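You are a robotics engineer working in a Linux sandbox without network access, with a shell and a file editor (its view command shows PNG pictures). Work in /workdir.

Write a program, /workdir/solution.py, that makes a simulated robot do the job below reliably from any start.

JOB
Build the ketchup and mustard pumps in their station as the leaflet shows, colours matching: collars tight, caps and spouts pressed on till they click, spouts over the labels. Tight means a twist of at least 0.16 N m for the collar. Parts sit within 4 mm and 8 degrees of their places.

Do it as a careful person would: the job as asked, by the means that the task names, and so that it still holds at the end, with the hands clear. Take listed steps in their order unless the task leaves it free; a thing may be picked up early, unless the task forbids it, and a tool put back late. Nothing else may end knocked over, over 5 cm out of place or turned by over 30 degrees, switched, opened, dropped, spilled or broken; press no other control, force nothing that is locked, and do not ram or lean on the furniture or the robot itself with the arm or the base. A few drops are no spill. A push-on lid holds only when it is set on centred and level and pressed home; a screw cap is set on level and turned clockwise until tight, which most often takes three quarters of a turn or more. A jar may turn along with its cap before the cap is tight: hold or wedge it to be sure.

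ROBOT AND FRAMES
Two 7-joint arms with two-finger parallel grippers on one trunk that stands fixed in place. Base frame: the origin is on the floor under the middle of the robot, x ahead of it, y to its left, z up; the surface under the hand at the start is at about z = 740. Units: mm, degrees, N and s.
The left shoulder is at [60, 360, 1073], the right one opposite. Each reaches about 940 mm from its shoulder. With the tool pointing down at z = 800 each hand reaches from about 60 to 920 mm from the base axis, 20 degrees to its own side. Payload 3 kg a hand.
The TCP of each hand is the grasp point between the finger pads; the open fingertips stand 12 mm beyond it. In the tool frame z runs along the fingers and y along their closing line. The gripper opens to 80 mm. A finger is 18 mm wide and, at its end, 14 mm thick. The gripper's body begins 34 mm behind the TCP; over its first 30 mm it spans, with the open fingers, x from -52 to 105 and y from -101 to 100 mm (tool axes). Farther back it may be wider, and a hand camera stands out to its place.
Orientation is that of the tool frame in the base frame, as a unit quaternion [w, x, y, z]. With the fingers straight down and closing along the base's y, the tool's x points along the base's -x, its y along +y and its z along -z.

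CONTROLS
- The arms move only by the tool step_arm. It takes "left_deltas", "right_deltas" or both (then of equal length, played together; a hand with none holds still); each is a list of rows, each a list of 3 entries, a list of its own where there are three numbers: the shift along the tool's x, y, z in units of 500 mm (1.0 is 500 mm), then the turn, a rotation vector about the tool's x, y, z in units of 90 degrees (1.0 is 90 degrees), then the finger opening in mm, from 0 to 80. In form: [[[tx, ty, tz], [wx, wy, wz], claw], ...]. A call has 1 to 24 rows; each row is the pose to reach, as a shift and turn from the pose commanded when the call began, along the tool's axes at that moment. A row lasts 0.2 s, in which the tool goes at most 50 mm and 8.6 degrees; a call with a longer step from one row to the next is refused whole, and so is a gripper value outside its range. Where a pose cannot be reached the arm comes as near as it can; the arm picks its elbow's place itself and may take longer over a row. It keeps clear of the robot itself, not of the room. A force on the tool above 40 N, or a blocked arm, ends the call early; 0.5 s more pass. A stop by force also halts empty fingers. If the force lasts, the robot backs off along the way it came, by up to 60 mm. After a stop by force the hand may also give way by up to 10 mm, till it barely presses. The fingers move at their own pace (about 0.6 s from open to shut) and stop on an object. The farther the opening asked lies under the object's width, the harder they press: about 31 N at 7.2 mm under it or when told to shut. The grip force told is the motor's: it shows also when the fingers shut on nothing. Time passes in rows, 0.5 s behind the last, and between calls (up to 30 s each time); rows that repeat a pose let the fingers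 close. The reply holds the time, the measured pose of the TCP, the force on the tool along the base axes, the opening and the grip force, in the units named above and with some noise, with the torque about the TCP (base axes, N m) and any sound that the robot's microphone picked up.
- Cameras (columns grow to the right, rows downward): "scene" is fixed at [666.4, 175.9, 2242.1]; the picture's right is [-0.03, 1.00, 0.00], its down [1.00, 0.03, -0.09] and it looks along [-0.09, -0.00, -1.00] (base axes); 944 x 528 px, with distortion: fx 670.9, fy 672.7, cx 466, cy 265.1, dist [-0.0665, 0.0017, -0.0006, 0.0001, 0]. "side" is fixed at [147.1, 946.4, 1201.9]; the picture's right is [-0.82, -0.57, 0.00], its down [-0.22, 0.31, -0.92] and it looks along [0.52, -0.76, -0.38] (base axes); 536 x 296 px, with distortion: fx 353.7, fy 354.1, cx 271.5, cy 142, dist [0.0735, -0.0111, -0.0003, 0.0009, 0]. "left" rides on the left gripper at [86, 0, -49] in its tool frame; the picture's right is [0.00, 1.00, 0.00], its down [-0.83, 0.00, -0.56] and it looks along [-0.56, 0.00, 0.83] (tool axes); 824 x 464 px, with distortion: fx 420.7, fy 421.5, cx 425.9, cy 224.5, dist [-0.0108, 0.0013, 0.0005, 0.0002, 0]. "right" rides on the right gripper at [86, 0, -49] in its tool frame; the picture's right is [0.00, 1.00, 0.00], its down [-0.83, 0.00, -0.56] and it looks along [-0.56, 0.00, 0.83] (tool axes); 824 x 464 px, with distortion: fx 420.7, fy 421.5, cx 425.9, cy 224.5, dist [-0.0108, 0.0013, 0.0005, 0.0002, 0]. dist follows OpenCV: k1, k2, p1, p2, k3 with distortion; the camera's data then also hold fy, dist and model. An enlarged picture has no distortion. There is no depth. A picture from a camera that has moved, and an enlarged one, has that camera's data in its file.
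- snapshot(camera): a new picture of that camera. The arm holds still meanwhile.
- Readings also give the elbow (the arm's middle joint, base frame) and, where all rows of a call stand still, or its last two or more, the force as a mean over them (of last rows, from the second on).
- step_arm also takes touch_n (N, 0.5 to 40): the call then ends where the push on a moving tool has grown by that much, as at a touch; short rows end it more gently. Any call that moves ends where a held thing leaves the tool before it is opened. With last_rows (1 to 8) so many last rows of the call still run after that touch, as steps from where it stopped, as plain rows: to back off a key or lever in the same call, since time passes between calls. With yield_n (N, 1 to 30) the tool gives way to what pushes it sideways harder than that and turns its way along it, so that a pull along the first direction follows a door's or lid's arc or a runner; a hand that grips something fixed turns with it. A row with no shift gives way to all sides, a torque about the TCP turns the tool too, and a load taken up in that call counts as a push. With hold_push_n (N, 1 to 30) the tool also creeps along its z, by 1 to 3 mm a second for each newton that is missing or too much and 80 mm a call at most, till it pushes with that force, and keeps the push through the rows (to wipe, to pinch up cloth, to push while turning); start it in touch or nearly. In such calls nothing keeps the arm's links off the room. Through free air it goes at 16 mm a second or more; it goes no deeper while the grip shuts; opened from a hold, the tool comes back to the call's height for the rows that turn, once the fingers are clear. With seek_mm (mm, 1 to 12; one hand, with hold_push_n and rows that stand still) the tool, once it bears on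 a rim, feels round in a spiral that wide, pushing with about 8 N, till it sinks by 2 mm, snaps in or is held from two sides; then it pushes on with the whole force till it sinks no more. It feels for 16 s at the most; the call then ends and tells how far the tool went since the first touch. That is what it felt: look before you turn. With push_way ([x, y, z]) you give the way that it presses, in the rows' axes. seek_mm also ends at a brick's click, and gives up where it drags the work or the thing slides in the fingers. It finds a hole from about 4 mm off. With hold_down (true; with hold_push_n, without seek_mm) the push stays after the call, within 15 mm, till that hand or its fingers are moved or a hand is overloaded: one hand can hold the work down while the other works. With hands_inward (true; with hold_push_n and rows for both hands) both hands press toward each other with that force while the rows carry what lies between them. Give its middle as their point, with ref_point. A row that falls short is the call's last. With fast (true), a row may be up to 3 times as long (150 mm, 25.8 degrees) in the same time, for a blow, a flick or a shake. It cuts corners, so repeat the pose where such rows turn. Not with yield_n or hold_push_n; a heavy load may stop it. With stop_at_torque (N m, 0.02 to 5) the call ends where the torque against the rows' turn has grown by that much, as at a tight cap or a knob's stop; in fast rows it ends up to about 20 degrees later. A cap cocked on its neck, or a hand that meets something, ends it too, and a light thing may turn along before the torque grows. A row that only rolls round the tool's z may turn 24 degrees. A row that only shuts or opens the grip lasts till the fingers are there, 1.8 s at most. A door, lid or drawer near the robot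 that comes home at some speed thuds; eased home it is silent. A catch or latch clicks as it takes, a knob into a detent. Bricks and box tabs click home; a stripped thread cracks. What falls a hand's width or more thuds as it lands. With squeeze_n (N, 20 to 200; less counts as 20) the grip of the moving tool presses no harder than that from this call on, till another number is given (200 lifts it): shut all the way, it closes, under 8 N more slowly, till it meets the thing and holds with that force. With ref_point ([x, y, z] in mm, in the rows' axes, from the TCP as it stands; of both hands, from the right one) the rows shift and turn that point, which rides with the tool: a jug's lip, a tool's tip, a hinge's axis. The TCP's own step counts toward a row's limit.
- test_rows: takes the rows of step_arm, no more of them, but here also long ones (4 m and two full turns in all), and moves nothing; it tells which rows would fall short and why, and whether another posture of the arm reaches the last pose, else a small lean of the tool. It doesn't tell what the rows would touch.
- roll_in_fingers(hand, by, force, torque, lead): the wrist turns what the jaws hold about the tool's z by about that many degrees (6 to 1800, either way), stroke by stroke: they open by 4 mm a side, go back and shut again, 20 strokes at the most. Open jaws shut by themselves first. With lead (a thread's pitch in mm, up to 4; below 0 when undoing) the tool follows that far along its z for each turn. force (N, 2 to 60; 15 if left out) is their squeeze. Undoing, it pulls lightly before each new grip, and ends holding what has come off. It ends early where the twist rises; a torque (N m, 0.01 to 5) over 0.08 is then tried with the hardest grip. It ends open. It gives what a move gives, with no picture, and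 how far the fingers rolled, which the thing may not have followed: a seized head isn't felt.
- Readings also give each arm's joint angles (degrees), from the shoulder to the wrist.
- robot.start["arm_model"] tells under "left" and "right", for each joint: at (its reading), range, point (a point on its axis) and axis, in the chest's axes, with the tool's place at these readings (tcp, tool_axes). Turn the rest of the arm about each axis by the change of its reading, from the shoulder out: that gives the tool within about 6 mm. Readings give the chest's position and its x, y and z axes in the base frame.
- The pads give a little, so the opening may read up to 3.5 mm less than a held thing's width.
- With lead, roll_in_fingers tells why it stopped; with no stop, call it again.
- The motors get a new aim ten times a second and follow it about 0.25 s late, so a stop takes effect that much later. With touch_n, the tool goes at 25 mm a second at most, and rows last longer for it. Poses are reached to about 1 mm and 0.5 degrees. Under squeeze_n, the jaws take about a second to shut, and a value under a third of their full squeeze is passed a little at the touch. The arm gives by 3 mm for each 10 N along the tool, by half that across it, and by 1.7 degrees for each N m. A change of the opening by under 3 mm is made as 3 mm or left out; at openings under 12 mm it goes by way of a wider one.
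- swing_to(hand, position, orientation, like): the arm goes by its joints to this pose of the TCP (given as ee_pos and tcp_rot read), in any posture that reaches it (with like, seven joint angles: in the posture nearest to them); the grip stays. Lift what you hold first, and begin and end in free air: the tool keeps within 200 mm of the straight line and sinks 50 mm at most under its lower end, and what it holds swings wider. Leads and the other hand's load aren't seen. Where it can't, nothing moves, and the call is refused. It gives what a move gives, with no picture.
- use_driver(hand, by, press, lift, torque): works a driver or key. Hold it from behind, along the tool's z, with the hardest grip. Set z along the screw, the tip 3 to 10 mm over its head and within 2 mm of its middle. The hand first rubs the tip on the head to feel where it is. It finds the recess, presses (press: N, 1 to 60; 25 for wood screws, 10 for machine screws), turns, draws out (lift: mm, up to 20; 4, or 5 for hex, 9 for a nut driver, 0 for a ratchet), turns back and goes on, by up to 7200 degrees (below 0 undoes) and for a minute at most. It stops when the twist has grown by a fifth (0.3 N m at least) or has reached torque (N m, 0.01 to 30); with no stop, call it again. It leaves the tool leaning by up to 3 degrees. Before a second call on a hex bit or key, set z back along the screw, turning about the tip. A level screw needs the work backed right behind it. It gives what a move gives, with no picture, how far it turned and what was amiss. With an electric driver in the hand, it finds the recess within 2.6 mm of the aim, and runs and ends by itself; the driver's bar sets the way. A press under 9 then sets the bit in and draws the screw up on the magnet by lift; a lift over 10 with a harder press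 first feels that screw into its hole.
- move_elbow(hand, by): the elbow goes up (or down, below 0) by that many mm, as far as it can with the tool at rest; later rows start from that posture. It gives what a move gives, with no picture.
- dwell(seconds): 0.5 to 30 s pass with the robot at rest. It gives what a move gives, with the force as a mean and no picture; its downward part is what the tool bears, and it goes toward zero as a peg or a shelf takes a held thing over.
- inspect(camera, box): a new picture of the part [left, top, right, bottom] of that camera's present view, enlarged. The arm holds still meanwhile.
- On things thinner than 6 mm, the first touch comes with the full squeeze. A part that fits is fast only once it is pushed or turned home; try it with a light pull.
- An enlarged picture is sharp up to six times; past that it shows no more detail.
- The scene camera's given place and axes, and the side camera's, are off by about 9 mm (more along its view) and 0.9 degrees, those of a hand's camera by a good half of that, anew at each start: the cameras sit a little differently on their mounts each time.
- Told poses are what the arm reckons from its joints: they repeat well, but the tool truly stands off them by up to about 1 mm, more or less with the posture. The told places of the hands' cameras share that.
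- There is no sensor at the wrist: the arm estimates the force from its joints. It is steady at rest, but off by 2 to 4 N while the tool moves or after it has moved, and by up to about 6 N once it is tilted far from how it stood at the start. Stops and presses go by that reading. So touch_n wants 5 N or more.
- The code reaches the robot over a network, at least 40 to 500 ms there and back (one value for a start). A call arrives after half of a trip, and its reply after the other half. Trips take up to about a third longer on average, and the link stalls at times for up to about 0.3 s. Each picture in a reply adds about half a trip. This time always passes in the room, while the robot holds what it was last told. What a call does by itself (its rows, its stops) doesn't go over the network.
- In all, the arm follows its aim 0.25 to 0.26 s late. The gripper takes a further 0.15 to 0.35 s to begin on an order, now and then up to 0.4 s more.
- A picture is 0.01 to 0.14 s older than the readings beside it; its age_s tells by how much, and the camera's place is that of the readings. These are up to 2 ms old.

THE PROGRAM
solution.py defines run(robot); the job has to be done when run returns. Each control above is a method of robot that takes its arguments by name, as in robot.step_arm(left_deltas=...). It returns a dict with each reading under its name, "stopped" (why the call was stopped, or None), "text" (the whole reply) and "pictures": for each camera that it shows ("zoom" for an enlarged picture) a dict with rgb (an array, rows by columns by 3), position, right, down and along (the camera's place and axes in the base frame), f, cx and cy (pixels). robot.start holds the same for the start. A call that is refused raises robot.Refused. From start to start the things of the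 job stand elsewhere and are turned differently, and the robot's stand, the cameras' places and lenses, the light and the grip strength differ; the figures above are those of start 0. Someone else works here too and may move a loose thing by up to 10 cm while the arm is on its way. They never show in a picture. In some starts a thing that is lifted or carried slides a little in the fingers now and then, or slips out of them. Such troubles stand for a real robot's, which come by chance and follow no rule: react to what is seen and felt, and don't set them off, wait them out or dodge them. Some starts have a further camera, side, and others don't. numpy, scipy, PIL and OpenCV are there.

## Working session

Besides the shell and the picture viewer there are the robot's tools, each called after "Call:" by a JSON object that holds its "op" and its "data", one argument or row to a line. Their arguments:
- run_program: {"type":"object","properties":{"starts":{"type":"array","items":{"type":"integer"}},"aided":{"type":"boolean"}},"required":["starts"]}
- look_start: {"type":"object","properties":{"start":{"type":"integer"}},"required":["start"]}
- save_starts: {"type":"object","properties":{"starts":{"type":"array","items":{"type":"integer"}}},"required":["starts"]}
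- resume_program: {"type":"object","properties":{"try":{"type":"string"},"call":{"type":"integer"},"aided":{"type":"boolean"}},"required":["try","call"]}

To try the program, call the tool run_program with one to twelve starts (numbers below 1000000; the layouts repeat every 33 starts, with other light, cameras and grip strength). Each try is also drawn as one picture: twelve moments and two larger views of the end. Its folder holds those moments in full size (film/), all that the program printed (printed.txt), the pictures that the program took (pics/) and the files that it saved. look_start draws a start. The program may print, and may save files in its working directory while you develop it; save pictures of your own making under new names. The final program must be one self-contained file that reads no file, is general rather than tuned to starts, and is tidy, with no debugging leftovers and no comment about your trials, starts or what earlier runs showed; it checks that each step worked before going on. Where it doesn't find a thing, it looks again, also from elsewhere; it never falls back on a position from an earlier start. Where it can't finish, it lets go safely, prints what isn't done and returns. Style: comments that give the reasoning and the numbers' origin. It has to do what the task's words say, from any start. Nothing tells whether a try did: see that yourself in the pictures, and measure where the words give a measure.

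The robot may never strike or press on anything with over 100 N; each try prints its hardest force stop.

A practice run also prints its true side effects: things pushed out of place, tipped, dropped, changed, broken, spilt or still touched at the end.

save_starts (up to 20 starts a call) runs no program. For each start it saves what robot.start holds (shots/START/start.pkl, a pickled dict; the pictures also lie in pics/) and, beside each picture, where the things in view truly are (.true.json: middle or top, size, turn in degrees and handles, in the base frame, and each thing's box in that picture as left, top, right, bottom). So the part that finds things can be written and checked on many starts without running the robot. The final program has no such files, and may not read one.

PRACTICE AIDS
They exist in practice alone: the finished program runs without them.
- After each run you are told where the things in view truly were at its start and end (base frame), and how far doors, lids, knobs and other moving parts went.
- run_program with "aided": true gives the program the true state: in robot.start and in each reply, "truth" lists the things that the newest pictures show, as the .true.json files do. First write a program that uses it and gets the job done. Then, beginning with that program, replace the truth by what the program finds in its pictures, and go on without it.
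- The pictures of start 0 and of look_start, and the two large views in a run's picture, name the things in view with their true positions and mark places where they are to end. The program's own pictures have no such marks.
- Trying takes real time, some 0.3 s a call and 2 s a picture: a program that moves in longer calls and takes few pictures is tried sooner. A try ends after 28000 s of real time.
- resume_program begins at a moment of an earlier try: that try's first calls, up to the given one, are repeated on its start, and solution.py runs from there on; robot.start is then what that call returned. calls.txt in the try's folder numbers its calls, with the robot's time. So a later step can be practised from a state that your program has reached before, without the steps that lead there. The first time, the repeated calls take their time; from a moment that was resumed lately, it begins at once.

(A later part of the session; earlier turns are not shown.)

```bash
cd /workdir && wc -l src/*.py && cat src/m_screwing.py && cat src/i_arm.py
```

```text
   116 src/a_geometry.py
   118 src/b_kinematics.py
   122 src/c_solids.py
    72 src/d_shapes.py
   123 src/e_views.py
   160 src/f_fitting.py
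   204 src/g_finding.py
    72 src/h_calibration.py
   234 src/i_arm.py
   203 src/j_cell.py
    42 src/j_steps.py
   274 src/k_planning.py
   221 src/l_handling.py
    78 src/m_screwing.py
    82 src/n_job.py
  2121 total
# ----------------------------------------------------------------------------------------------
# Screwing a collar down. The plunger's rod would meet the palm of an upright hand, so the hand
# leans and goes round the rod on a cone, stroke by stroke.
# ----------------------------------------------------------------------------------------------

# The thread takes the collar down by 3 mm a turn, from its seat to this height above the plate: that makes 960 degrees,
# and up to a turn more passes before it catches.
PITCH, TIGHT, THREAD = 3, 4, 960
# Well above both the 0.16 N m that are asked for and the reading's scatter of 0.2 N m, and under the
# 1 N m at which the pads slip.
TORQUE = 0.5


def plan_strokes(cell, step):
    """The hand, its grasp at the start of a stroke, and the stroke's length in degrees."""
    solid, tight, opening = cell.solid(step.part), step.frame(cell, TIGHT), COLLAR.grips[0][1] + LETTING

    @lru_cache(None)
    def cost_at(family, azimuth):
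        return crowding(solid, [tight @ turn(Z, azimuth) @ family.tool], opening)

    def trial(arm, family, first, length):
        azimuths = range(first, first - length - 1, -10)
        yield max(cost_at(family, azimuth % 360) for azimuth in azimuths)
        arc = [tight @ turn(Z, azimuth) @ family.tool for azimuth in azimuths]
        yield crowding(solid, [back(T, mm) for T in (arc[0], arc[-1]) for mm in (15, 40, 80)], opening)
        cost, posture = reaching(arm, ways := [arm.way_out(arc[0], back(arc[0], NEAR)), arc], solid)
        yield cost + awkwardness(arm, np.array(arc), step.part.failures).max() / 2
        yield Plan(arm=arm, tool=turn(Z, first) @ family.tool, length=length, gate=ways[0][-1], posture=posture)

    families = [grasp for grasp in grasps(COLLAR)[0] if grasp.family is grasp and 25 < lean_of(grasp.tool) < 65 and grasp.fit_cost < np.inf]
    return cheapest((family.cost + 120 / length + (lean_of(family.tool) / 55) ** 2 / 2, trial(arm, family, first, length))
                    for arm, family, first, length in product(cell.arms, families, range(0, 360, 10), (120, 100, 80, 60, 40)))


def screw_down(cell, step):
    """Turns the collar clockwise till two strokes in a row end at the torque."""
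    def at(degrees):
        return step.frame(cell, max(TIGHT, step.seat + 1 - PITCH * (step.turned + degrees) / 360)) @ turn(Z, -degrees) @ plan.tool

    def arc(first, last, per_row):
        return [at(degrees) for degrees in np.linspace(first, last, min(int(abs(last - first) / per_row) + 2, 23))[1:]]

    plan = plan_strokes(cell, step)
    if plan is None:
        raise Setback("no hand can go round the collar")
    log("SCREW", plan.arm.side, plan.length, "lean", round(lean_of(plan.tool)), plan.tool[:3, 3], round(plan.cost, 1))
    arm, width, stops = plan.arm, COLLAR.grips[0][1], 0
    arm.swing(plan.gate, plan.posture)
    arm.opening = width + LETTING
    arm.descend(back(at(0), NEAR))
    cell.measure_pump(step.colour, arm.look())
    # Should the strokes go wrong, the next plan will keep away from these.
    step.part.failures.append(at(0))
    arm.feel_way(at(0))
    if apart(arm.tool, at(0))[0] > 3:
        raise Setback("the hand doesn't get round the collar")
    arm.set_fingers(0)
    while True:
        if abs(arm.gap - width + 1) > 3:
            raise Setback("the fingers got no hold of the collar")
        start = arm.tool
        # A stop takes a quarter of a second: near the thread's end the hand turns slowly, or the station would turn along.
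        stopped = arm.play(arc(0, plan.length, 7.5 if step.turned + plan.length < 0.85 * THREAD else 3), stop_at_torque=TORQUE)
        done = apart(start, arm.tool)[1]
        stops = (stops + 1 if done < 25 else 1) if stopped else 0
        step.turned += done
        log("turned", round(done), round(step.turned), stops)
        if stops == 2 or step.turned > 2 * THREAD:
            break
        way = [arm.tool, *arc(done, 0, 7.5)]
        arm.play(way + way[-1:], [width + LETTING] * len(way) + [0])
    if not 0.6 * THREAD < step.turned <= 2 * THREAD:
        step.turned %= 2 * THREAD
        raise Setback("the collar doesn't run down its thread")
    step.part.pose = step.frame(cell, TIGHT)
    arm.let_go()
    log("SCREWED", arm.look() and "", truth(COLLAR, step.part.pose))
# ----------------------------------------------------------------------------------------------
# An arm: its readings, its moves, and the room that it needs.
# ----------------------------------------------------------------------------------------------

# Swings begin and end with the TCP this high. They may sink by 50 mm, a held part hangs up to 95 mm
# lower, and a finished pump stands 180 mm above the table.
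CRUISE = TABLE + 300
# A hand comes in along its fingers from this far: on a thing at rest, and on one in the other hand.
NEAR, FAR = 55, 130
# The fingers open this much wider than a part to take it, and to let it go.
TAKING, LETTING = 9, 7
# The force reading is up to 4 N off in motion; the station slides at about 14 N from the side.
TOUCH = 8
HAND_SKIN = HAND.skin(7)


class Setback(Exception):
    """Something went wrong that a new look and a new try may mend."""


class Refusal(Setback):
    """The robot didn't make a move."""


@lru_cache(None)
def finger_skin(opening):
    return fingers(opening).skin(3.5)


def clearance(solid, T, opening, thinnings=(14, 1)):
    """The room between the solid and a hand at T, up to 6 mm. The hand's body is known 2 mm less well than its fingers."""
    for thinning in thinnings:
        room = min(solid.distances(apply(T, finger_skin(opening)[::thinning]), 6).min(),
                   solid.distances(apply(T, HAND_SKIN[::thinning]), 8).min() - 2)
        if room < -2:
            break
    return room


class Arm:
    def __init__(self, cell, side):
        self.cell, self.side, self.chain = cell, side, Chain(cell.robot.start, side)
        self.outward = 1 if side == "left" else -1
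        self.rest = leaning([340, 400 * self.outward, CRUISE + 80], 0, 0)
        self.camera, self.offsets, self.opening = CAMERA, np.zeros(7), 80

    def reading(self, name):
        return np.array(self.cell.reading[f"{self.side}_{name}"])

    @property
    def told(self):
        return pose(Rotation.from_quat(np.roll(self.reading("tcp_rot"), -1)).as_matrix(), self.reading("ee_pos"))

    @property
    def tool(self):
        return self.chain.drift(self.posture, self.offsets) @ self.told

    @property
    def posture(self):
        return np.radians(self.reading("joint angles"))

    @property
    def gap(self):
        return float(self.reading("finger_gap"))

    @property
    def load(self):
        return next((part for part in self.cell.parts if part.holder is self), None)

    @property
    def other(self):
        return next(arm for arm in self.cell.arms if arm is not self)

    def hand(self):
        return (HAND + fingers(self.gap)).at(self.tool)

    def solid(self):
        """The hand and the arm from the elbow on as a pipe."""
        spine = self.chain.spine(self.posture)
        return self.hand() + Solid(*pipe(spine[[0, 3]], 65), *pipe(spine[3:], 65), *pipe(apply(self.tool, [-290 * Z, -150 * Z]), 55))

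    def has_room(self, q, solid, margin):
        """Whether hand, load, wrist and elbow keep that far from the solid in this posture."""
        skin = [HAND_SKIN[::5], finger_skin(self.opening)[::5]] + ([apply(self.load.place, self.load.kind.skin)] if self.load else [])
        # The links are 60 mm thick round their joints.
        return (solid.distances(apply(self.chain.forward(q)[0], np.vstack(skin)), margin).min() >= margin
                and solid.distances(self.chain.spine(q), margin + 60).min() >= margin + 60)

    def postures(self, T, solid):
        """A few different postures for T. The robot finds no way out of some with the wrist bent backward."""
        options = self.chain.postures(T)
        options = options[np.argsort(self.chain.strain(options) + 1.5 * (options[:, 5] < np.radians(12)))]
        chosen = []
        for q in options[:40]:
            if len(chosen) < 3 and all(np.abs(q - p).max() > 0.3 for p in chosen) and solid.distances(self.chain.spine(q), 80).min() >= 80:
                chosen.append(q)
        return chosen

    def reach(self, ways, solid):
        """For ways of poses that start alike: a posture from which the arm can follow them all, and the one
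        at the end of the first way; None if there is none."""
        for q in self.postures(ways[0][0], solid) if self.chain.overreach(np.concatenate(ways)).max() < 0 else []:
            followed = []
            for way in ways:
                poses = [T for A, B in zip(way, way[1:]) for T in between(A, B, 60, 20)]
                followed.append(self.chain.follow(q, poses))
                if len(followed[-1]) < len(poses):
                    break
            else:
                return q, followed[0][-1]
        return None

    def call(self, control, **arguments):
        """Calls a control and keeps its readings; a lost load or a bump is a setback."""
        try:
            reply = self.cell.reading = getattr(self.cell.robot, control)(**arguments)
        except self.cell.robot.Refused as refusal:
            raise Refusal(f"the robot refused a move: {refusal}") from refusal
        stopped = reply["stopped"] or ""
        self.cell.sounds += " ".join(re.findall(r"heard:.*", reply["text"]))
        log(self.side, control, self.tool[:3, 3], "F", self.reading("force"), "M", self.reading("ft_torque") * 100, "gap", self.gap, stopped, *re.findall(r"(?m)^(?!left_|right_|chest|time|stopped|left joints|right joints).+", reply["text"]))
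        for arm in self.cell.arms:
            # A held thing reads up to 3.5 mm under its width.
            part = arm.load
            if part and (arm.gap < part.width - 5 or arm is self and "left the tool" in stopped):
                part.lose()
                raise Setback(f"the {part} slipped out of the {arm.side} hand")
        if ("limit" in stopped or "block" in stopped) and "touch_n" not in arguments:
            raise Setback(f"the {self.side} arm met something")
        return stopped

    def play(self, poses, **options):
        """Goes through the poses, a row each. Gives the reason if it was stopped on the way."""
        stopped = ""
        for k in range(0, len(poses), 24):
            steps = [inverse(self.tool) @ T for T in poses[k:k + 24]]
            rows = [[(D[:3, 3] / 500).tolist(), (rotation_vector(D) / (np.pi / 2)).tolist(), float(self.opening)] for D in steps]
            stopped = stopped or self.call("step_arm", **{f"{self.side}_deltas": rows}, **options)
        return stopped

    def rows_through(self, *way):
        """Poses on straight lines through these, well within a row's limits."""
        return [T for A, B in zip([self.tool, *way], way) for T in between(A, B, 40, 7.5)]

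    def move(self, *way):
        """Rows count from the commanded pose, which a press leaves deeper than the tool: a second call makes up for that."""
        self.play(self.rows_through(*way))
        if apart(self.tool, way[-1])[0] > 6:
            self.play(self.rows_through(way[-1]))
        if apart(self.tool, way[-1])[0] > 15:
            raise Setback(f"the {self.side} arm fell short")

    def feel_way(self, T):
        """Goes towards T till it touches something. After a soft touch it tries once more, as the force reading wavers."""
        for _ in range(2):
            start = self.tool
            stopped = self.play(self.rows_through(T), touch_n=TOUCH)
            if "as was asked" not in stopped or min(apart(self.tool, T)[0], apart(self.tool, start)[0]) < 1.5 or np.linalg.norm(self.reading("force")) > TOUCH:
                break

    def set_fingers(self, opening):
        self.opening = opening
        self.play([self.tool])

    def press(self, newtons, **options):
        """Pushes straight down with this force for two seconds."""
        self.play([self.tool] * 10, hold_push_n=newtons, push_way=(-self.tool[2, :3]).tolist(), **options)

    def let_go(self, distance=NEAR):
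        """Opens the fingers if they are shut, and draws them back."""
        if self.opening == 0:
            self.set_fingers(min(80, self.gap + LETTING + 1.5))
        self.move(back(self.tool, distance))

    def way_out(self, *way):
        """The way, continued straight up past the pumps and on to the height for swings. There it is drawn in if the
        arm would stretch: the wrist lies 210 mm behind the TCP, and is at ease within 700 mm of the shoulder."""
        inward = (self.chain.points[0] - back(way[-1], 210)[:3, 3]) * [1, 1, 0]
        pull = max(0, np.linalg.norm(inward) - 700) * unit(inward)
        return [*way, raised(way[-1], CRUISE - 70), shift(pull) @ raised(way[-1], CRUISE)]

    def rise(self):
        if self.tool[2, 3] < CRUISE - 30:
            self.move(*self.way_out(self.tool)[1:])

    def descend(self, T):
        self.move(raised(T, CRUISE - 70), T)

    def park(self):
        if apart(self.tool, self.rest)[0] > 30:
            self.swing(self.rest, beside_other=True)

    def routes(self, ends):
        """Ways through joint space to one of these postures: first straight, then by a stop at which each joint has
        done its own share of the way, and which strays ever farther."""
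        chance = np.random.default_rng(int(self.cell.reading["time"]))
        yield from ([end] for end in ends)
        for stray, end in zip(np.linspace(0, 0.8, 400), cycle(ends)):
            stop = self.posture + chance.random(7) * (end - self.posture) + chance.normal(0, stray, 7)
            if self.chain.room(stop) > 10 and stop[3] > np.radians(45):
                yield [stop, end]

    def is_free(self, route, solid):
        """Whether the route is clear of the solid, and keeps to the bounds within which the robot swings."""
        legs = [np.linspace(a, b, 13) for a, b in zip([self.posture, *route], route)]
        for leg in legs:
            path = self.chain.forward(leg)[0][:, :3, 3]
            aside = np.linalg.norm(path[:, None] - np.linspace(path[0], path[-1], 25), axis=2).min(1)
            if aside.max() > 195 or path[:, 2].min() < path[[0, -1], 2].min() - 48:
                return False
        return all(self.has_room(q, solid, 15) for q in np.vstack([leg[1:] for leg in legs])[:-1])

    def swing(self, T, like=None, beside_other=False):
        """Through free air to T. The other arm makes room unless it is meant to be near."""
        self.rise()
        line = np.linspace(self.tool[:3, 3], T[:3, 3], 8)
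        if not beside_other and self.other.solid().distances(np.vstack([line, line + 200 * Z]), 260).min() < 260:
            self.other.park()
        solid = self.cell.solid(self.load) + self.other.solid()
        routes = self.routes(([] if like is None else [like]) + self.postures(T, solid))
        # The robot refuses a way on which it would meet itself.
        for route in islice((route for route in routes if self.is_free(route, solid)), 25):
            with suppress(Refusal):
                for aim, q in zip([*self.chain.forward(np.array(route))[0][:-1], T], route):
                    self.call("swing_to", hand=self.side, position=aim[:3, 3].tolist(), like=np.degrees(q).tolist(),
                              orientation=np.roll(Rotation.from_matrix(aim[:3, :3]).as_quat(), 1).tolist())
                return
        raise Setback(f"the {self.side} arm finds no way")

    def look(self):
        """A picture of this hand's camera, once the arm is at rest: it follows its aim late."""
        self.call("dwell", seconds=0.5)
        picture = self.cell.robot.snapshot(camera=self.side)["pictures"][self.side]
        return View(picture, self, fingers(self.gap).at(self.tool) + self.other.solid())
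```

```bash
cd /workdir && cat src/k_planning.py
```

```text
# ----------------------------------------------------------------------------------------------
# Planning: by which hand and grasp a part is taken, handed over and put in.
# Costs have no unit: 1 is a clear drawback, such as a lean of 55 degrees.
# ----------------------------------------------------------------------------------------------

HAND_OVER_COST = 6


class Plan(SimpleNamespace):
    """The outcome of a search."""


def cheapest(trials):
    """Best-first search. A trial is a first cost and a generator, which yields a further cost after each of
    its ever dearer checks (infinite if that fails), and last its plan. Each check passed earns a head start,
    so that the search doesn't weigh all that is nearly as good."""
    heap = [(cost, k, cost, trial) for k, (cost, trial) in enumerate(trials) if cost < np.inf]
    heapq.heapify(heap)
    while heap:
        rank, k, cost, trial = heapq.heappop(heap)
        outcome = next(trial)
        if isinstance(outcome, Plan):
            outcome.cost = cost
            return outcome
        if outcome < np.inf:
            heapq.heappush(heap, (rank + outcome - 0.06, k, cost + outcome, trial))
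    return None


def crowding(solid, poses, opening, least=0.8):
    """The cost of a hand's poses that come within 5 mm of the solid; infinite under the least room."""
    room = 5
    for T in poses:
        room = min(room, clearance(solid, T, opening))
        if room < least:
            return np.inf
    return 2 * (1 - room / 5) ** 2


def lean_of(T):
    return np.degrees(np.arccos(np.clip(-T[..., 2, 2], -1, 1)))


def awkwardness(arm, T, failures):
    """The costs of tool poses that lean, turn the camera from the robot, lie far over or have failed before."""
    cost = (lean_of(T) / 55) ** 2 + 0.05 * (1 + T[..., 0, 0]) + np.maximum(0, 50 - arm.outward * T[..., 1, 3]) / 400
    for failed in failures:
        cost = cost + 2 * (np.abs(T - failed) / [0.6, 0.6, 0.6, 30] < 1).all((-1, -2))
    return np.where(arm.chain.overreach(T) < 0, cost, np.inf)


def reaching(arm, ways, solid):
    """The cost of the posture for these ways, and the posture at the first way's end."""
    postures = arm.reach(ways, solid)
    return (np.inf, None) if postures is None else (max(0, arm.chain.strain(postures[0]) - 0.8) / 2, postures[1])


class Grasp:
    """A tool pose in a part's frame. On a round part, the grasps of a family differ only by their azimuth."""

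    def __init__(self, kind, tool, width, cost=0.0, family=None):
        self.kind, self.tool, self.width, self.cost, self.family = kind, tool, width, cost, family or self

    @cached_property
    def fit_cost(self):
        """Whether the hand comes in and shuts without touching the part elsewhere."""
        if self.family is not self:
            return self.family.fit_cost
        if clearance(self.kind.solid, self.tool, self.width + 3) < 0.3:
            return np.inf
        return crowding(self.kind.solid, (back(self.tool, mm) for mm in (0, 15, 35)), self.width + TAKING) / 2


def grasp_across(kind, grip, azimuth, lean, height, x, z):
    """The grasp across a round place that has its axis' point of that height at (x, z) on the pads."""
    frame, width, low, high = grip
    tool = leaning((0, 0, height), azimuth, lean) @ shift(-x, 0, -z)
    # The pads span 8 mm to either side, and from 7 mm behind the TCP to 10 mm beyond it. A long line of
    # contact through their middle holds best, and near the part's middle.
    x, _, z = apply(inverse(tool), np.arange(low, high + 0.1)[:, None] * Z).T
    touching = np.sum((np.abs(x) <= 8) & (z >= -7) & (z <= 10))
    lever = np.linalg.norm(apply(frame, height * Z) - kind.middle)
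    return Grasp(kind, frame @ tool, width, max(0, 1 - touching / 15) + np.hypot(x, z / 2).min() / 12 + lever / 150)


@lru_cache(None)
def grasps(kind):
    """An even choice of the kind's grasps, and their tool poses as one array."""
    found = []
    for grip in kind.grips:
        frame, _, low, high = grip
        turns = [frame @ turn(Z, azimuth) @ inverse(frame) for azimuth in range(15, 360, 15)]
        for height in np.linspace(low + 2.5, high - 2.5, int(np.sqrt(high - low - 4))):
            for lean in range(-60, 61, 6) if kind is BALL else range(-180, 180, 15):
                for x, z in (0, 0), (0, 4), (0, 7.5), (-5.5, 7.5), (5.5, 7.5):
                    first = grasp_across(kind, grip, 0, lean, height, x, z)
                    found += [first] + [Grasp(kind, T @ first.tool, first.width, first.cost, first if kind.round else None) for T in turns]
    return found, np.array([grasp.tool for grasp in found])


def way_in(T):
    """Poses on the way to a grasp and away from it with the part."""
    return [*(back(T, mm) for mm in (15, 35, NEAR)), *(up(P, mm) for mm in (25, 55, 90, 130) for P in (T, back(T, NEAR)))]


def roomiest_grasps(cell, part):
    """Grasps between those of the even choice that leave the hand the most room."""
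    def shortage(numbers, grip, arm):
        grasp = grasp_across(kind, grip, *numbers)
        T, opening = part.pose @ grasp.tool, grasp.width + TAKING
        room = min(clearance(solid, P, opening, (3,)) for P in (T, back(T, 30), up(T, 40)))
        fingertips = solid.distances(apply(T, finger_skin(opening))).min()
        return (max(0, 1 - fingertips) + max(0, 1 - clearance(kind.solid, grasp.tool, opening, (3,))) - room
                + max(0, arm.chain.overreach(T) + 6) / 2)

    kind, solid, found = part.kind, cell.solid(part), []
    for arm, grip in product(cell.arms, kind.grips):
        bounds = [(-180, 180), (-180, 180), (grip[2] + 2.5, grip[3] - 2.499), (-6, 6), (0, 8)]
        best = differential_evolution(shortage, bounds, args=(grip, arm), popsize=12, maxiter=50, tol=0, polish=False, seed=len(part.letdowns))
        found += [grasp_across(kind, grip, *numbers) for numbers in best.population]
    return found, np.array([grasp.tool for grasp in found])


def picking(cell, part, onward_costs=lambda arm, grasp: cycle([0]), tight=True):
    """The hand and grasp for a part where it lies."""
    def trial(arm, grasp, T, least, onward):
        opening = grasp.width + TAKING
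        # The ground's height is well known: it is enough to miss it.
        yield np.inf if clearance(solid, T, opening) < least else crowding(solid, [up(T, 4)], opening, least) + grasp.fit_cost
        yield np.inf if clearance(solid, T, grasp.width) < least else next(onward)
        yield crowding(solid, way_in(T), opening, least)
        cost, posture = reaching(arm, ways := [arm.way_out(T, back(T, NEAR)), arm.way_out(T)], solid)
        yield cost
        yield next(onward)
        yield Plan(arm=arm, grasp=grasp, gate=ways[0][-1], posture=posture, least=least)

    def trials(choice, tools, least):
        # Most grasps fail plainly, with the hand from below or a fingertip in the table.
        tools = part.pose @ tools
        tips = tools[:, 2, 3] + 12 * tools[:, 2, 2] - 9 * np.abs(tools[:, 2, 0]) - 23 * np.abs(tools[:, 2, 1])
        possible = np.flatnonzero((lean_of(tools) < 80) & (tips > TABLE + least))
        for arm in cell.arms:
            for k, cost in zip(possible, awkwardness(arm, tools[possible], part.failures)):
                if cost < np.inf:
                    onward = onward_costs(arm, choice[k])
                    yield cost + choice[k].cost + next(onward), trial(arm, choice[k], tools[k], least, onward)

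    solid = cell.solid(part)
    plan = cheapest(trials(*grasps(part.kind), 0.8))
    # In a tight corner the 2 mm that clearance() keeps round the hand's body are given up: it comes in by touch.
    return cheapest(trials(*roomiest_grasps(cell, part), -2)) if plan is None and tight else plan


class Planner:
    """Plans how a step's part gets from a hand into its place, with the things as they stand now."""

    def __init__(self, cell, step):
        self.cell, self.part, self.step, self.kind = cell, step.part, step, step.kind
        self.solid, self.goal = cell.solid(step.part), step.frame(cell, step.release)
        self.placings, self.widths = {}, [grip[1] for grip in self.kind.grips]
        # Held by its tube, a spout tips easily between the pads: that is for an outlet too far off for an upright hand.
        if self.kind is SPOUT:
            socket, tube = self.widths
            self.widths = [socket]
            if not any(self.placing(arm, grasp) for grasp in self.placeable for arm in cell.arms):
                self.placings, self.widths = {}, [tube]
                del self.placeable

    def upright(self, tool):
        """The grasp as it counts for putting the part in: a spring goes in with the longer end down."""
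        return turn(X, 180) @ tool if self.kind is SPRING and tool[2, 3] < 0 else tool

    def choices(self, grasp):
        """The tool poses, in the frame of the part's place, that come to the same for the part."""
        tools = [self.upright(grasp.tool)]
        if self.kind is BALL:
            tools = [leaning((0, 0, 0), 0, lean) @ shift(-inverse(grasp.tool)[:3, 3]) for lean in (0, -15, 15, -30, 30)]
        return np.concatenate([pose(spin(Z, np.radians(range(0, 360, 15) if self.kind.round else [0]))) @ tool for tool in tools])

    def least_placing_cost(self, grasp):
        if grasp.width not in self.widths:
            return HAND_OVER_COST
        return 0 if self.kind is BALL else min((lean_of(self.upright(grasp.tool)) / 55) ** 2, HAND_OVER_COST)

    def placing(self, arm, grasp):
        """How this hand can put the part in, if it can: the tool's pose in the place's frame, and the way there."""
        def trial(tool):
            T, opening, fall = self.goal @ tool, grasp.width + LETTING, self.step.entry + HOVER - self.step.release
            yield crowding(self.solid, [T], opening)
            yield crowding(self.solid, [*(up(T, mm) for mm in np.arange(15, fall + 30, 20)), *(back(T, mm) for mm in (15, 40, 80))], opening)
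            ways = [arm.way_out(T, up(T, fall), back(up(T, fall), STAND_OFF)), arm.way_out(T, back(T, NEAR))]
            cost, posture = reaching(arm, ways, self.solid)
            yield cost
            yield Plan(tool=tool, gate=ways[0][-1], posture=posture)

        if (arm, grasp.family) not in self.placings:
            tools = self.choices(grasp)
            # A hand from below would have to reach through the station.
            costs = np.where(self.least_placing_cost(grasp) < 3.3, awkwardness(arm, self.goal @ tools, self.part.failures), np.inf)
            self.placings[arm, grasp.family] = cheapest(zip(costs, map(trial, tools)))
        return self.placings[arm, grasp.family]

    def onward_costs(self, arm, grasp):
        """What it takes to put the part in from this grasp: a low estimate, and then two ever dearer corrections."""
        yield self.least_placing_cost(grasp)
        placing = self.placing(arm, grasp)
        yield min(placing.cost if placing else np.inf, HAND_OVER_COST) - self.least_placing_cost(grasp)
        yield 0 if placing or self.meeting(arm, grasp) else HAND_OVER_COST

    @cached_property
    def placeable(self):
        """The grasps with which the hand has room at the part's place."""
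        @lru_cache(None)
        def has_room(family):
            return any(clearance(self.solid, self.goal @ tool, family.width + LETTING) > 0.8 for tool in self.choices(family)[::2]) and family.fit_cost < np.inf

        return [grasp for grasp in grasps(self.kind)[0] if self.least_placing_cost(grasp) < 1 and has_room(grasp.family)]

    def meeting(self, giver, held):
        """A grasp with which the other hand can take the part over and put it in, and where it does so."""
        def trial(grasp):
            yield crowding(hand, [grasp.tool], grasp.width - 1)
            yield crowding(hand, (back(grasp.tool, mm) for mm in (0, 15, 35, 70)), grasp.width + TAKING)
            yield grasp.fit_cost
            yield crowding((HAND + fingers(grasp.width)).at(grasp.tool), (back(held.tool, mm) for mm in (15, 35, 70)), held.width + LETTING)
            placing = self.placing(giver.other, grasp)
            yield placing.cost if placing else np.inf
            place = self.meeting_place(giver, held, grasp)
            yield 0 if place else np.inf
            yield Plan(**vars(place), grasp=grasp)

        hand = (HAND + fingers(held.width) + fingers(held.width + LETTING)).at(held.tool)
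        # The wrists are too thick to meet at less than 70 degrees.
        return cheapest((grasp.cost, trial(grasp)) for grasp in self.placeable if grasp.tool[:3, 2] @ held.tool[:3, 2] < 0.34)

    def meeting_place(self, giver, held, grasp):
        """A pose of the part in which both hands come from their own sides, and from above or behind."""
        def trial(T):
            given, taken = T @ held.tool, T @ grasp.tool
            yield crowding(self.solid, [up(given, -30), up(taken, -30)], 80)
            cost, giving = reaching(giver, [[given, given], [given, back(given, FAR)]], self.solid)
            yield cost
            cost, taking = reaching(giver.other, [[taken, back(taken, FAR)]], self.solid)
            yield cost
            yield Plan(pose=T, giving=giving, taking=taking)

        across = unit(grasp.tool[:3, 2] - held.tool[:3, 2]) * giver.outward
        ahead = unit(grasp.tool[:3, 2] + held.tool[:3, 2] + 0.01 * held.tool[:3, 0])
        frame = pose(Rotation.from_matrix(np.array([np.cross(across, ahead), across, ahead]).T).as_matrix(), held.tool[:3, 3])
        return cheapest((abs(pitch - 150) / 100 + abs(yaw) / 60 + abs(roll) / 60,
                         trial(shift(620, 0, CRUISE) @ turn(Z, yaw) @ turn(X, roll) @ turn(Y, pitch) @ inverse(frame)))
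                        for pitch, yaw, roll in product((90, 120, 150, 180), (0, -30, 30), (0, -25, 25)))


def setting_down(cell, part):
    """An upright tool pose in which the held part rests on the table or a rack's plate, clear of all else and of the
    pumps to come; best where the other hand can take it in the same way."""
    def trial(T):
        below = apply(T, skin) * [1, 1, 0]
        floor = RACK_TOP if solid.distances(below + (TABLE + 4) * Z).max() < 0 else TABLE
        # The part may topple or roll when it is let go.
        T, room = up(T, floor), things[floor].distances(below + (floor + 2) * Z, 60).min()
        yield 8 * (1 - room / 60) ** 2 if room > 5 else np.inf
        yield crowding(solid, [up(T, mm) for mm in (6, 40, 80)], part.width + LETTING) + awkwardness(arm, T, part.failures)
        cost, posture = reaching(arm, ways := [arm.way_out(T)], solid)
        yield cost
        yield min(3, *(reaching(arm.other, [arm.other.way_out(T @ turn(Z, half))], solid)[0] for half in (0, 180)))
        yield Plan(tool=T, gate=ways[0][-1], posture=posture)

    arm, skin = part.holder, apply(part.place, part.kind.skin)
    solid = cell.solid(part) + PUMPS.at(cell.station)
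    things = {floor: solid.only(solid.high[:, 2] > floor + 1) for floor in (TABLE, RACK_TOP)}
    return cheapest((np.hypot(x - 570, y + 50 * arm.outward) / 250 + abs(azimuth) / 500, trial(leaning((x, y, max(skin[:, 2].max(), 12)), azimuth, 0)))
                    for x, y, azimuth in product(np.arange(cell.low[0] + 80, 850, 30), np.arange(cell.low[1] + 90, cell.high[1] - 90, 30), range(-135, 181, 45)))
```

```bash
cd /workdir && cat src/l_handling.py src/n_job.py src/j_steps.py src/d_shapes.py
```

```text
# ----------------------------------------------------------------------------------------------
# Taking a part, handing it over and putting it in.
# ----------------------------------------------------------------------------------------------

# Push fits take up to 30 N; the force stop is at 40 N.
PRESS = 30


def measure_held(part, view):
    """Refits a part that may have slid or turned between the pads, with the holder's view and the other hand's.
    A spring's outline is too blurred for that."""
    if part.shade != "steel":
        own = part.holder.look()
        T, share = fit(part.kind, part.shade, part.pose, [view, own], leeway((3, 0.5, 3), (2, 10, 4), own.tool), (10, 6, 3, 2))
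        log("held", part, round(share, 2), "change", (apply(T, part.kind.middle) - part.middle) @ own.tool[:3, :3], np.degrees(rotation_vector(T @ inverse(part.pose))) @ own.tool[:3, :3], "before", truth(part.kind, part.pose, own.tool), "after", truth(part.kind, T, own.tool))
        if share > 0.45:
            part.pose = T


def measure_spin(body):
    """A body may turn about its neck between the pads, and its square lip has to meet the well to 2 degrees."""
    T, share = fit(BODY, body.shade, body.pose, [body.holder.look()], leeway((5, 5, 1), (1.5, 1.5, 20), body.pose), (20, 14, 8, 5, 3, 2))
    log("spin", round(share, 2), np.degrees(rotation_vector(inverse(body.pose) @ T)), truth(BODY, body.pose))
    if share > 0.45:
        body.pose = body.pose @ turn(Z, heading((inverse(body.pose) @ T)[:, 0]), BARREL[:3, 3])


def take(arm, part, grasp, least=0.8):
    """Comes in on the part, looking at it on the way, and shuts the fingers on it."""
    cell, arm.opening = arm.cell, grasp.width + TAKING
    arm.descend(back(part.pose @ grasp.tool, NEAR))
    if part.holder:
        measure_held(part, arm.look())
    elif part.built:
        cell.measure_pump(part.shade, arm.look())
    else:
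        cell.confirm(part, arm.look())
    T = part.pose @ grasp.tool
    if crowding(cell.solid(part) + arm.other.solid(), [T, *way_in(T)[:2]], arm.opening, least - 2) == np.inf:
        raise Setback(f"the {part} lies otherwise than it seemed from afar")
    arm.feel_way(T)
    if apart(arm.tool, T)[0] < 3:
        arm.set_fingers(0)
    if arm.opening or not -3.5 < arm.gap - grasp.width < 2:
        part.failures.append(T)
        part.fumbles += 1
        if part.holder is None:
            cell.doubt(part)
        raise Setback(f"the {arm.side} hand got no hold of the {part}")
    # The pads have centred the part; along them it is where it was.
    offset = (inverse(arm.tool) @ T)[:3, 3] * [1, 0, 1]
    part.holder, part.place, part.width = arm, shift(offset) @ inverse(grasp.tool), grasp.width
    part.built, part.fumbles = False, 0


def pick(cell, part, plan):
    if plan is None:
        cell.doubt(part)
        raise Setback(f"no hand gets at the {part}")
    log("PICK", part, plan.arm.side, "cost", round(plan.cost, 1), "lean", round(lean_of(part.pose @ plan.grasp.tool)), "rel", round(lean_of(plan.grasp.tool)), plan.grasp.tool[:3, 3], plan.grasp.width, plan.least)
    plan.arm.swing(plan.gate, plan.posture)
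    take(plan.arm, part, plan.grasp, plan.least)


def fetch(cell, step):
    pick(cell, step.part, picking(cell, step.part, Planner(cell, step).onward_costs))
    step.dropped = False


def hand_over(part, plan):
    giver, taker = part.holder, part.holder.other
    log("HANDOVER", part, "rel", round(lean_of(plan.grasp.tool)), plan.grasp.tool[:3, 3])
    taker.park()
    giver.swing(plan.pose @ inverse(part.place), plan.giving)
    taker.swing(back(part.pose @ plan.grasp.tool, FAR), plan.taking, beside_other=True)
    take(taker, part, plan.grasp)
    giver.let_go(FAR)
    giver.park()


def set_down(cell, part):
    """Lays a held part on a free patch of the table that both hands reach, and finds out how it lies there."""
    arm, plan = part.holder, setting_down(cell, part)
    if plan is None:
        raise Setback(f"there is no room to lay the {part} down")
    log("SETDOWN", part, plan.tool[:3, 3], round(plan.cost, 1))
    # Should the part have to be laid down again, it will be elsewhere.
    part.failures.append(plan.tool)
    arm.swing(plan.gate, plan.posture)
    arm.descend(up(plan.tool, 25))
    arm.feel_way(up(plan.tool, -5))
    part.lose()
    arm.let_go()
    cell.search(part)


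def carry_over(cell, step, placing):
    """Brings the held part over its place, and measures the pump or the held body on the way."""
    def at(height):
        return step.frame(cell, height) @ inverse(part.place)

    part, arm = step.part, step.part.holder
    # The part looks the same in the pose that the plan has chosen for it.
    part.place = inverse(placing.tool)
    arm.swing(placing.gate, placing.posture)
    arm.descend(back(at(step.entry + HOVER), STAND_OFF))
    if part.kind is BODY:
        measure_spin(part)
    else:
        cell.measure_pump(step.colour, arm.look())
    log("carried", part, truth(part.kind, part.pose, arm.tool))
    # The part may have slid down in the fingers: the last 10 mm go by touch.
    arm.move(at(step.entry + HOVER), at(step.entry + 10))


def insert(cell, step):
    """Lowers the held part by touch, presses it home if it is a push fit, and lets it go."""
    def excess():
        return part.pose[2, 3] - step.frame(cell, step.release)[2, 3]

    part, arm, cell.sounds = step.part, step.part.holder, ""
    # A part that the hand takes all the way to its seat is to be felt there.
    beyond = 8 * (step.release == step.seat)
    arm.feel_way(step.frame(cell, step.release - beyond) @ inverse(part.place))
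    log("excess", round(excess(), 1))
    if excess() > 3:
        arm.press(10, seek_mm=4 + 2 * part.fumbles)
        log("excess after seek", round(excess(), 1))
    # A part that has slid in the fingers is deeper than it seems; well past its entry it is guided anyway.
    if excess() > np.clip(step.entry - step.release - 4, 3, 10) or beyond and excess() < -5.5:
        part.failures.append(step.frame(cell, step.release) @ inverse(part.place))
        part.fumbles += 1
        cell.station_in_doubt = part.kind is BODY
        raise Setback(f"the {part} didn't go in")
    step.settle(cell)
    # A spout can't be swivelled once it has clicked: it is let go and looked at first.
    finish(cell, step, arm, press=part.kind is CAP)


def finish(cell, step, arm, press):
    """Lets the part go. A body has then to show level in its well, and a spout on its outlet; a ball has to
    thud into the barrel, or glint in the outlet. The others have been felt to go in."""
    part, there = step.part, True
    if press:
        arm.press(PRESS)
    for sound in re.findall("snap|click|pop", cell.sounds):
        part.clicked = sound != "pop"
    arm.let_go()
    log("PLACED", part, cell.sounds, arm.look() and "", truth(part.kind, part.pose))
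    if part.kind is BODY:
        there = cell.refit_pump(step.colour, arm.look())
    elif part.kind is SPOUT:
        # Till it is pressed on, it sags under its tube's weight.
        weights = leeway(1, (1 if press else 6, 0.7, 15), part.pose)
        part.pose, share = fit(SPOUT, part.shade, part.pose, [arm.look()], weights, (14, 10, 6, 3, 2), cell.solid(part))
        log("spout", round(share, 2), np.degrees(rotation_vector(inverse(step.frame(cell, step.seat)) @ part.pose)), truth(SPOUT, part.pose))
        there = share > 0.4
    elif part.kind is BALL:
        there = "thud" in cell.sounds if step.axis is BARREL else sum(glints(cell.view_down(arm, part.middle), part.middle, Solid())) > 0.5
    if not there:
        part.lose()
        raise Setback(f"the {part} doesn't show in its place")


def choose_part(cell, step):
    """A part in the hand comes first, then one that has just been lost, then one that has given the least trouble.
    Of equal parts, each pump gets those on its own side."""
    def rank(part):
        aside = np.inf if part.pose is None else part.pose[1, 3] * (-1 if step.colour == "red" else 1)
        return part.holder is None, part.last_seen is None, part.pose is None, len(part.letdowns), aside

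    return min((part for part in cell.parts if part.kind is step.kind and part.shade in (step.colour, "steel") and not part.built), key=rank)


def recover(cell, step):
    """Finds the step's part again. What went missing right over its place, and is nowhere else, has dropped in."""
    part = step.part
    if part.last_seen is not None and np.linalg.norm(part.last_seen[:2] - step.frame(cell, 0)[:2, 3]) < 40:
        step.dropped = part.kind is not BODY
    cell.search(part)
    if part.pose is None and step.dropped:
        step.settle(cell)
    elif part.pose is None:
        raise Setback(f"the {part} is nowhere to be seen")


def put_in(cell, step):
    """Gets a part for the step, from wherever it is now, into its place."""
    while step.part is None or not step.part.built:
        part = step.part = step.part if step.dropped else choose_part(cell, step)
        if part.pose is None:
            recover(cell, step)
        elif part.holder is None:
            fetch(cell, step)
        else:
            planner, held = Planner(cell, step), Grasp(part.kind, inverse(part.place), part.width)
            if part.fumbles < 2 and (placing := planner.placing(part.holder, held)):
                carry_over(cell, step, placing)
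                insert(cell, step)
            elif part.fumbles < 2 and (meeting := planner.meeting(part.holder, held)):
                hand_over(part, meeting)
            else:
                set_down(cell, part)
                raise Setback(f"the {part} has to be taken anew")


def press_home(cell, step):
    """Takes hold of a spout that rests on its outlet, or a cap that hasn't clicked, sets it straight and presses it.
    Of the 8 degrees that are allowed, the pump's play in its well and the picture's error take up 2.5."""
    def amiss():
        return not part.clicked or apart(part.pose, step.frame(cell, step.seat))[1] > 5.5

    part = step.part
    if amiss():
        fetch(cell, step)
        arm, T = part.holder, step.frame(cell, step.seat + 1) @ inverse(part.place)
        step.settle(cell)
        arm.move(T)
        finish(cell, step, arm, press=True)
    if amiss():
        raise Setback(f"the {part} " + ("doesn't point over its label" if part.clicked else "didn't click"))
# ----------------------------------------------------------------------------------------------
# The job.
# ----------------------------------------------------------------------------------------------

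TRIES = 10


def withdraw(cell):
    """After a setback both hands get clear of the work; one that holds a part keeps it."""
    for arm in cell.arms:
        room = (cell.solid() + arm.other.hand()).distances(arm.tool[None, :3, 3], 50)[0]
        if arm.load is None and (arm.opening == 0 or room < 50):
            with suppress(Setback):
                arm.let_go(80)
    for arm in cell.arms:
        with suppress(Setback):
            arm.rise()


def hemmed_in(cell):
    """The parts that no hand will get at with ease when their turn comes, as the pumps grow in the way."""
    places, found = [part.place for part in cell.parts], []
    for step in leaflet_steps():
        step.part = choose_part(cell, step)
        if step.kind is not BODY and step.part.pose is not None and picking(cell, step.part, tight=False) is None:
            found.append(step.part)
        step.settle(cell)
    for part, place in zip(cell.parts, places):
        part.place, part.built = place, False
    return found


def clear_away(cell, step, hemmed):
    """Lays the hemmed-in parts on free patches, as soon as they can be got at."""
    for part in cell.parts:
        if part is step.part or part.built:
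            continue
        if part in hemmed and part.pose is not None and (plan := picking(cell, part)):
            hemmed.remove(part)
            pick(cell, part, plan)
        if part.holder:
            set_down(cell, part)
        elif part.last_seen is not None:
            cell.search(part)


def carry_out(cell, step, hemmed):
    """Does a step, taking it up again after each setback. Tells whether it is done."""
    for _ in range(TRIES):
        try:
            if cell.station_in_doubt:
                cell.search_station()
            clear_away(cell, step, hemmed)
            put_in(cell, step)
            if step.kind is COLLAR:
                screw_down(cell, step)
            elif step.kind in (CAP, SPOUT):
                press_home(cell, step)
            return True
        except Setback as setback:
            print(f"{step.name}: {setback}")
            withdraw(cell)
    return False


def run(robot):
    cell, steps = Cell(robot), leaflet_steps()
    # What three tours don't show is sought again when its turn comes.
    for _ in range(3):
        if cell.station is None or any(part.pose is None for part in cell.parts):
            cell.survey(cell.tour())
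    if cell.station is not None:
        hemmed = hemmed_in(cell)
        while steps and carry_out(cell, steps[0], hemmed):
            steps.pop(0)
    for arm in cell.arms:
        with suppress(Setback):
            if arm.load:
                set_down(cell, arm.load)
        with suppress(Setback):
            arm.park()
    print("Not done: " + ", ".join(step.name for step in steps) if steps else "Both pumps are built.")
# ----------------------------------------------------------------------------------------------
# The leaflet's steps.
# ----------------------------------------------------------------------------------------------

# A part waits this far above its entry, and the hand this far back from there, while it looks at the pump.
HOVER, STAND_OFF = 20, 40
# The plunger's rod ends this high above the plate.
ROD_TOP = 67


class Step:
    """A kind's place on one pump. Heights are those of the part's origin above the plate's top.

    entry: where it would strike if it were off centre; release: where the hand lets go; seat: where it ends.
    """

    def __init__(self, colour, name, kind, axis, entry, release, seat):
        self.colour, self.name, self.kind, self.axis = colour, f"{colour} pump's {name}", kind, axis
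        self.entry, self.release, self.seat = entry, release, seat
        # The part in work, whether it went missing right over its place, and how far it has been screwed.
        self.part, self.dropped, self.turned = None, False, 0

    def frame(self, cell, height):
        """The part's pose on its way in, at that height."""
        body = cell.part(BODY, self.colour)
        return (body.pose if body.built else cell.station @ shift(WELLS[self.colour], 0, 5)) @ self.axis @ shift(0, 0, height)

    def settle(self, cell):
        self.part.holder, self.part.place, self.part.built = None, self.frame(cell, self.seat), True


def leaflet_steps():
    # The fingertips reach up to 8 mm past a ball's middle; a spring is guided once 30 mm of it are in the barrel.
    steps = [("body", BODY, AXIS, 85, 0, 0),
             ("barrel ball", BALL, BARREL, NECK + 10, NECK + 10, -77),
             ("spring", SPRING, BARREL, NECK + 35, NECK + 5, -43),
             ("plunger", PLUNGER, BARREL, NECK, -8, -8),
             ("collar", COLLAR, BARREL, ROD_TOP, 16, 12),
             ("cap", CAP, BARREL, ROD_TOP, 55, 55),
             ("outlet ball", BALL, OUTLET, NECK + 10, NECK + 10, 7),
             ("spout", SPOUT, OUTLET, NECK, 3.5, 3.5)]
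    return [Step(colour, *step) for step in steps for colour in COLOURS]
# ----------------------------------------------------------------------------------------------
# The things of the job, as measured in enlarged pictures. A part's z is up when it is built in.
# ----------------------------------------------------------------------------------------------

TABLE = 740
COLOURS = ("red", "yellow")

# The station's origin is the middle of its top; the labels are on its -y side.
STATION_TOP = TABLE + 95
WELLS = {"red": -66, "yellow": 66}
STATION = Solid(box((-132, 132), (-62, -50), (-95, 0)), box((-132, 132), (50, 62), (-95, 0)),
                *(box(x, (-50, 50), (-95, 0)) for x in ((-132, -116), (-16, 16), (116, 132))))
STATION += Solid(*(box((x - 52, x + 52), (-62, -61), (-75, -12)) for x in WELLS.values()), shades=COLOURS)
# The room that the finished pumps take up.
PUMPS = Solid(box((-122, 122), (-56, 56), (0, 85)))

# The left rack, from the middle of its plate's top; the right one is its mirror image.
RACK_TOP = TABLE + 8
RACK_PLATE = box((-140, 140), (-120, 120), (-8, 0))
RACK_FITTINGS = [box((19, 131), (y - 2.5, y + 2.5), (0, 89)) for y in (-3.5, 101.5)] + [
    lathe((0, radius), (height, radius), at=at) for at, radius, height in
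    (((-105, -80), 8.5, 4), ((-45, -80), 8.5, 4), ((25, -75.5), 6.5, 16), ((95, -75.5), 17, 10), ((-45, 69.5), 11, 12))]

# A pump body's origin is the middle of its plate's top. Both necks end 18 mm above it.
AXIS, BARREL, OUTLET, NECK = np.eye(4), shift(0, 17, 0), shift(0, -33, 0), 18


class Kind:
    """A kind of part.

    shown: the solid that shows its shade; steel: the bare steel on a coloured part.
    grips: the round places to grip it by, each as a frame on its axis, width, lowest and highest z.
    spins: the turns about z that change its outline; alike: poses with nearly the same outline, and
    marks: points on necks and holes that tell these apart.
    """

    def __init__(self, name, shown, grips, steel=Solid(), spins=(0,), alike=(), marks=np.zeros((1, 3))):
        self.name, self.shown, self.steel, self.solid, self.grips = name, shown, steel, shown + steel, grips
        self.spins, self.alike, self.marks = spins, alike, marks
        self.middle, self.skin, self.round = (shown.low[0] + shown.high[0]) / 2, self.solid.skin(8), len(spins) == 1


def rod(radius, low, high, at=(0, 0)):
    return lathe((low, radius), (high, radius), at=at)


def mouth(radius, z, at=(0, 0)):
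    return circle(np.array([*at, z]), Z, radius, 6)


BODY = Kind("body",
            Solid(box((-56, 56), (-56, 56), (-4, 0)), slab((-11, (-47, 47), (-47, 47)), (-4, (-49.5, 49.5), (-49.5, 49.5)))),
            [(BARREL, 31, 0, 18), (BARREL, 30, -85, -11)],
            Solid(rod(15.5, 0, NECK, (0, 17)), rod(11.5, 0, NECK, (0, -33)), rod(15, -85, -11, (0, 17)),
                  *pipe([(0, -33, -11), (0, -33, -62), (0, 3, -77)], 4.5)),
            spins=(0, 22, 45, 67),
            alike=[turn(Z, spin) @ turn(X, flip, (0, 0, -2)) for spin in (0, 90, 180, 270) for flip in (0, 180)][1:],
            marks=np.vstack([mouth(12, NECK, (0, 17)), mouth(9.5, NECK, (0, -33)), mouth(8, -50, (0, 17)), mouth(8, -80, (0, 17))]))
BALL = Kind("ball", Solid(lathe(*((7 * np.sin(a), 7 * np.cos(a)) for a in np.radians(np.arange(-80, 81, 20))))), [(AXIS, 14, -2.5, 2.5)])
SPRING = Kind("spring", Solid(rod(10.75, -35, 35)), [(AXIS, 21.5, -33, 33)])
PLUNGER = Kind("plunger", Solid(rod(5, 13.5, 75), rod(11.75, 0, 13.5)), [(AXIS, 10, 14, 74), (AXIS, 23.5, 1, 13)])
COLLAR = Kind("collar", Solid(rod(21, 0, 18)), [(AXIS, 42, 0, 18)], alike=[turn(X, 180, (0, 0, 9))], marks=mouth(2, 18.3))
CAP = Kind("cap", Solid(lathe((0, 18), (18.5, 18), (20.3, 13), (21.5, 7), (22, 1))), [(AXIS, 36, 0, 18)],
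           alike=[turn(X, 180, (0, 0, 10))], marks=mouth(2, -0.3))
SPOUT = Kind("spout",
             Solid(lathe((0, 15), (19.5, 15), (25.5, 8.5)),
                   *pipe([(0, 0, 25), (0, 0, 38), (0, -2.5, 43), (0, -8, 45.3), (0, -53, 43.3), (0, -58.5, 40), (0, -62.4, 31)], 5)),
             [(AXIS, 30, 0, 19.5), (shift(0, -8, 45.3) @ turn(X, 92.5), 10, 0, 45)], spins=range(0, 360, 30))

# The leaflet's stand, from the middle of its foot: a tent whose front leans back by 27 degrees. Its fine
# print looks like a spring's coils.
LEAFLET = Solid(slab((0, (-98, 98), (-212, 212)), (285, (45, 60), (-212, 212))), shades="steel")
```

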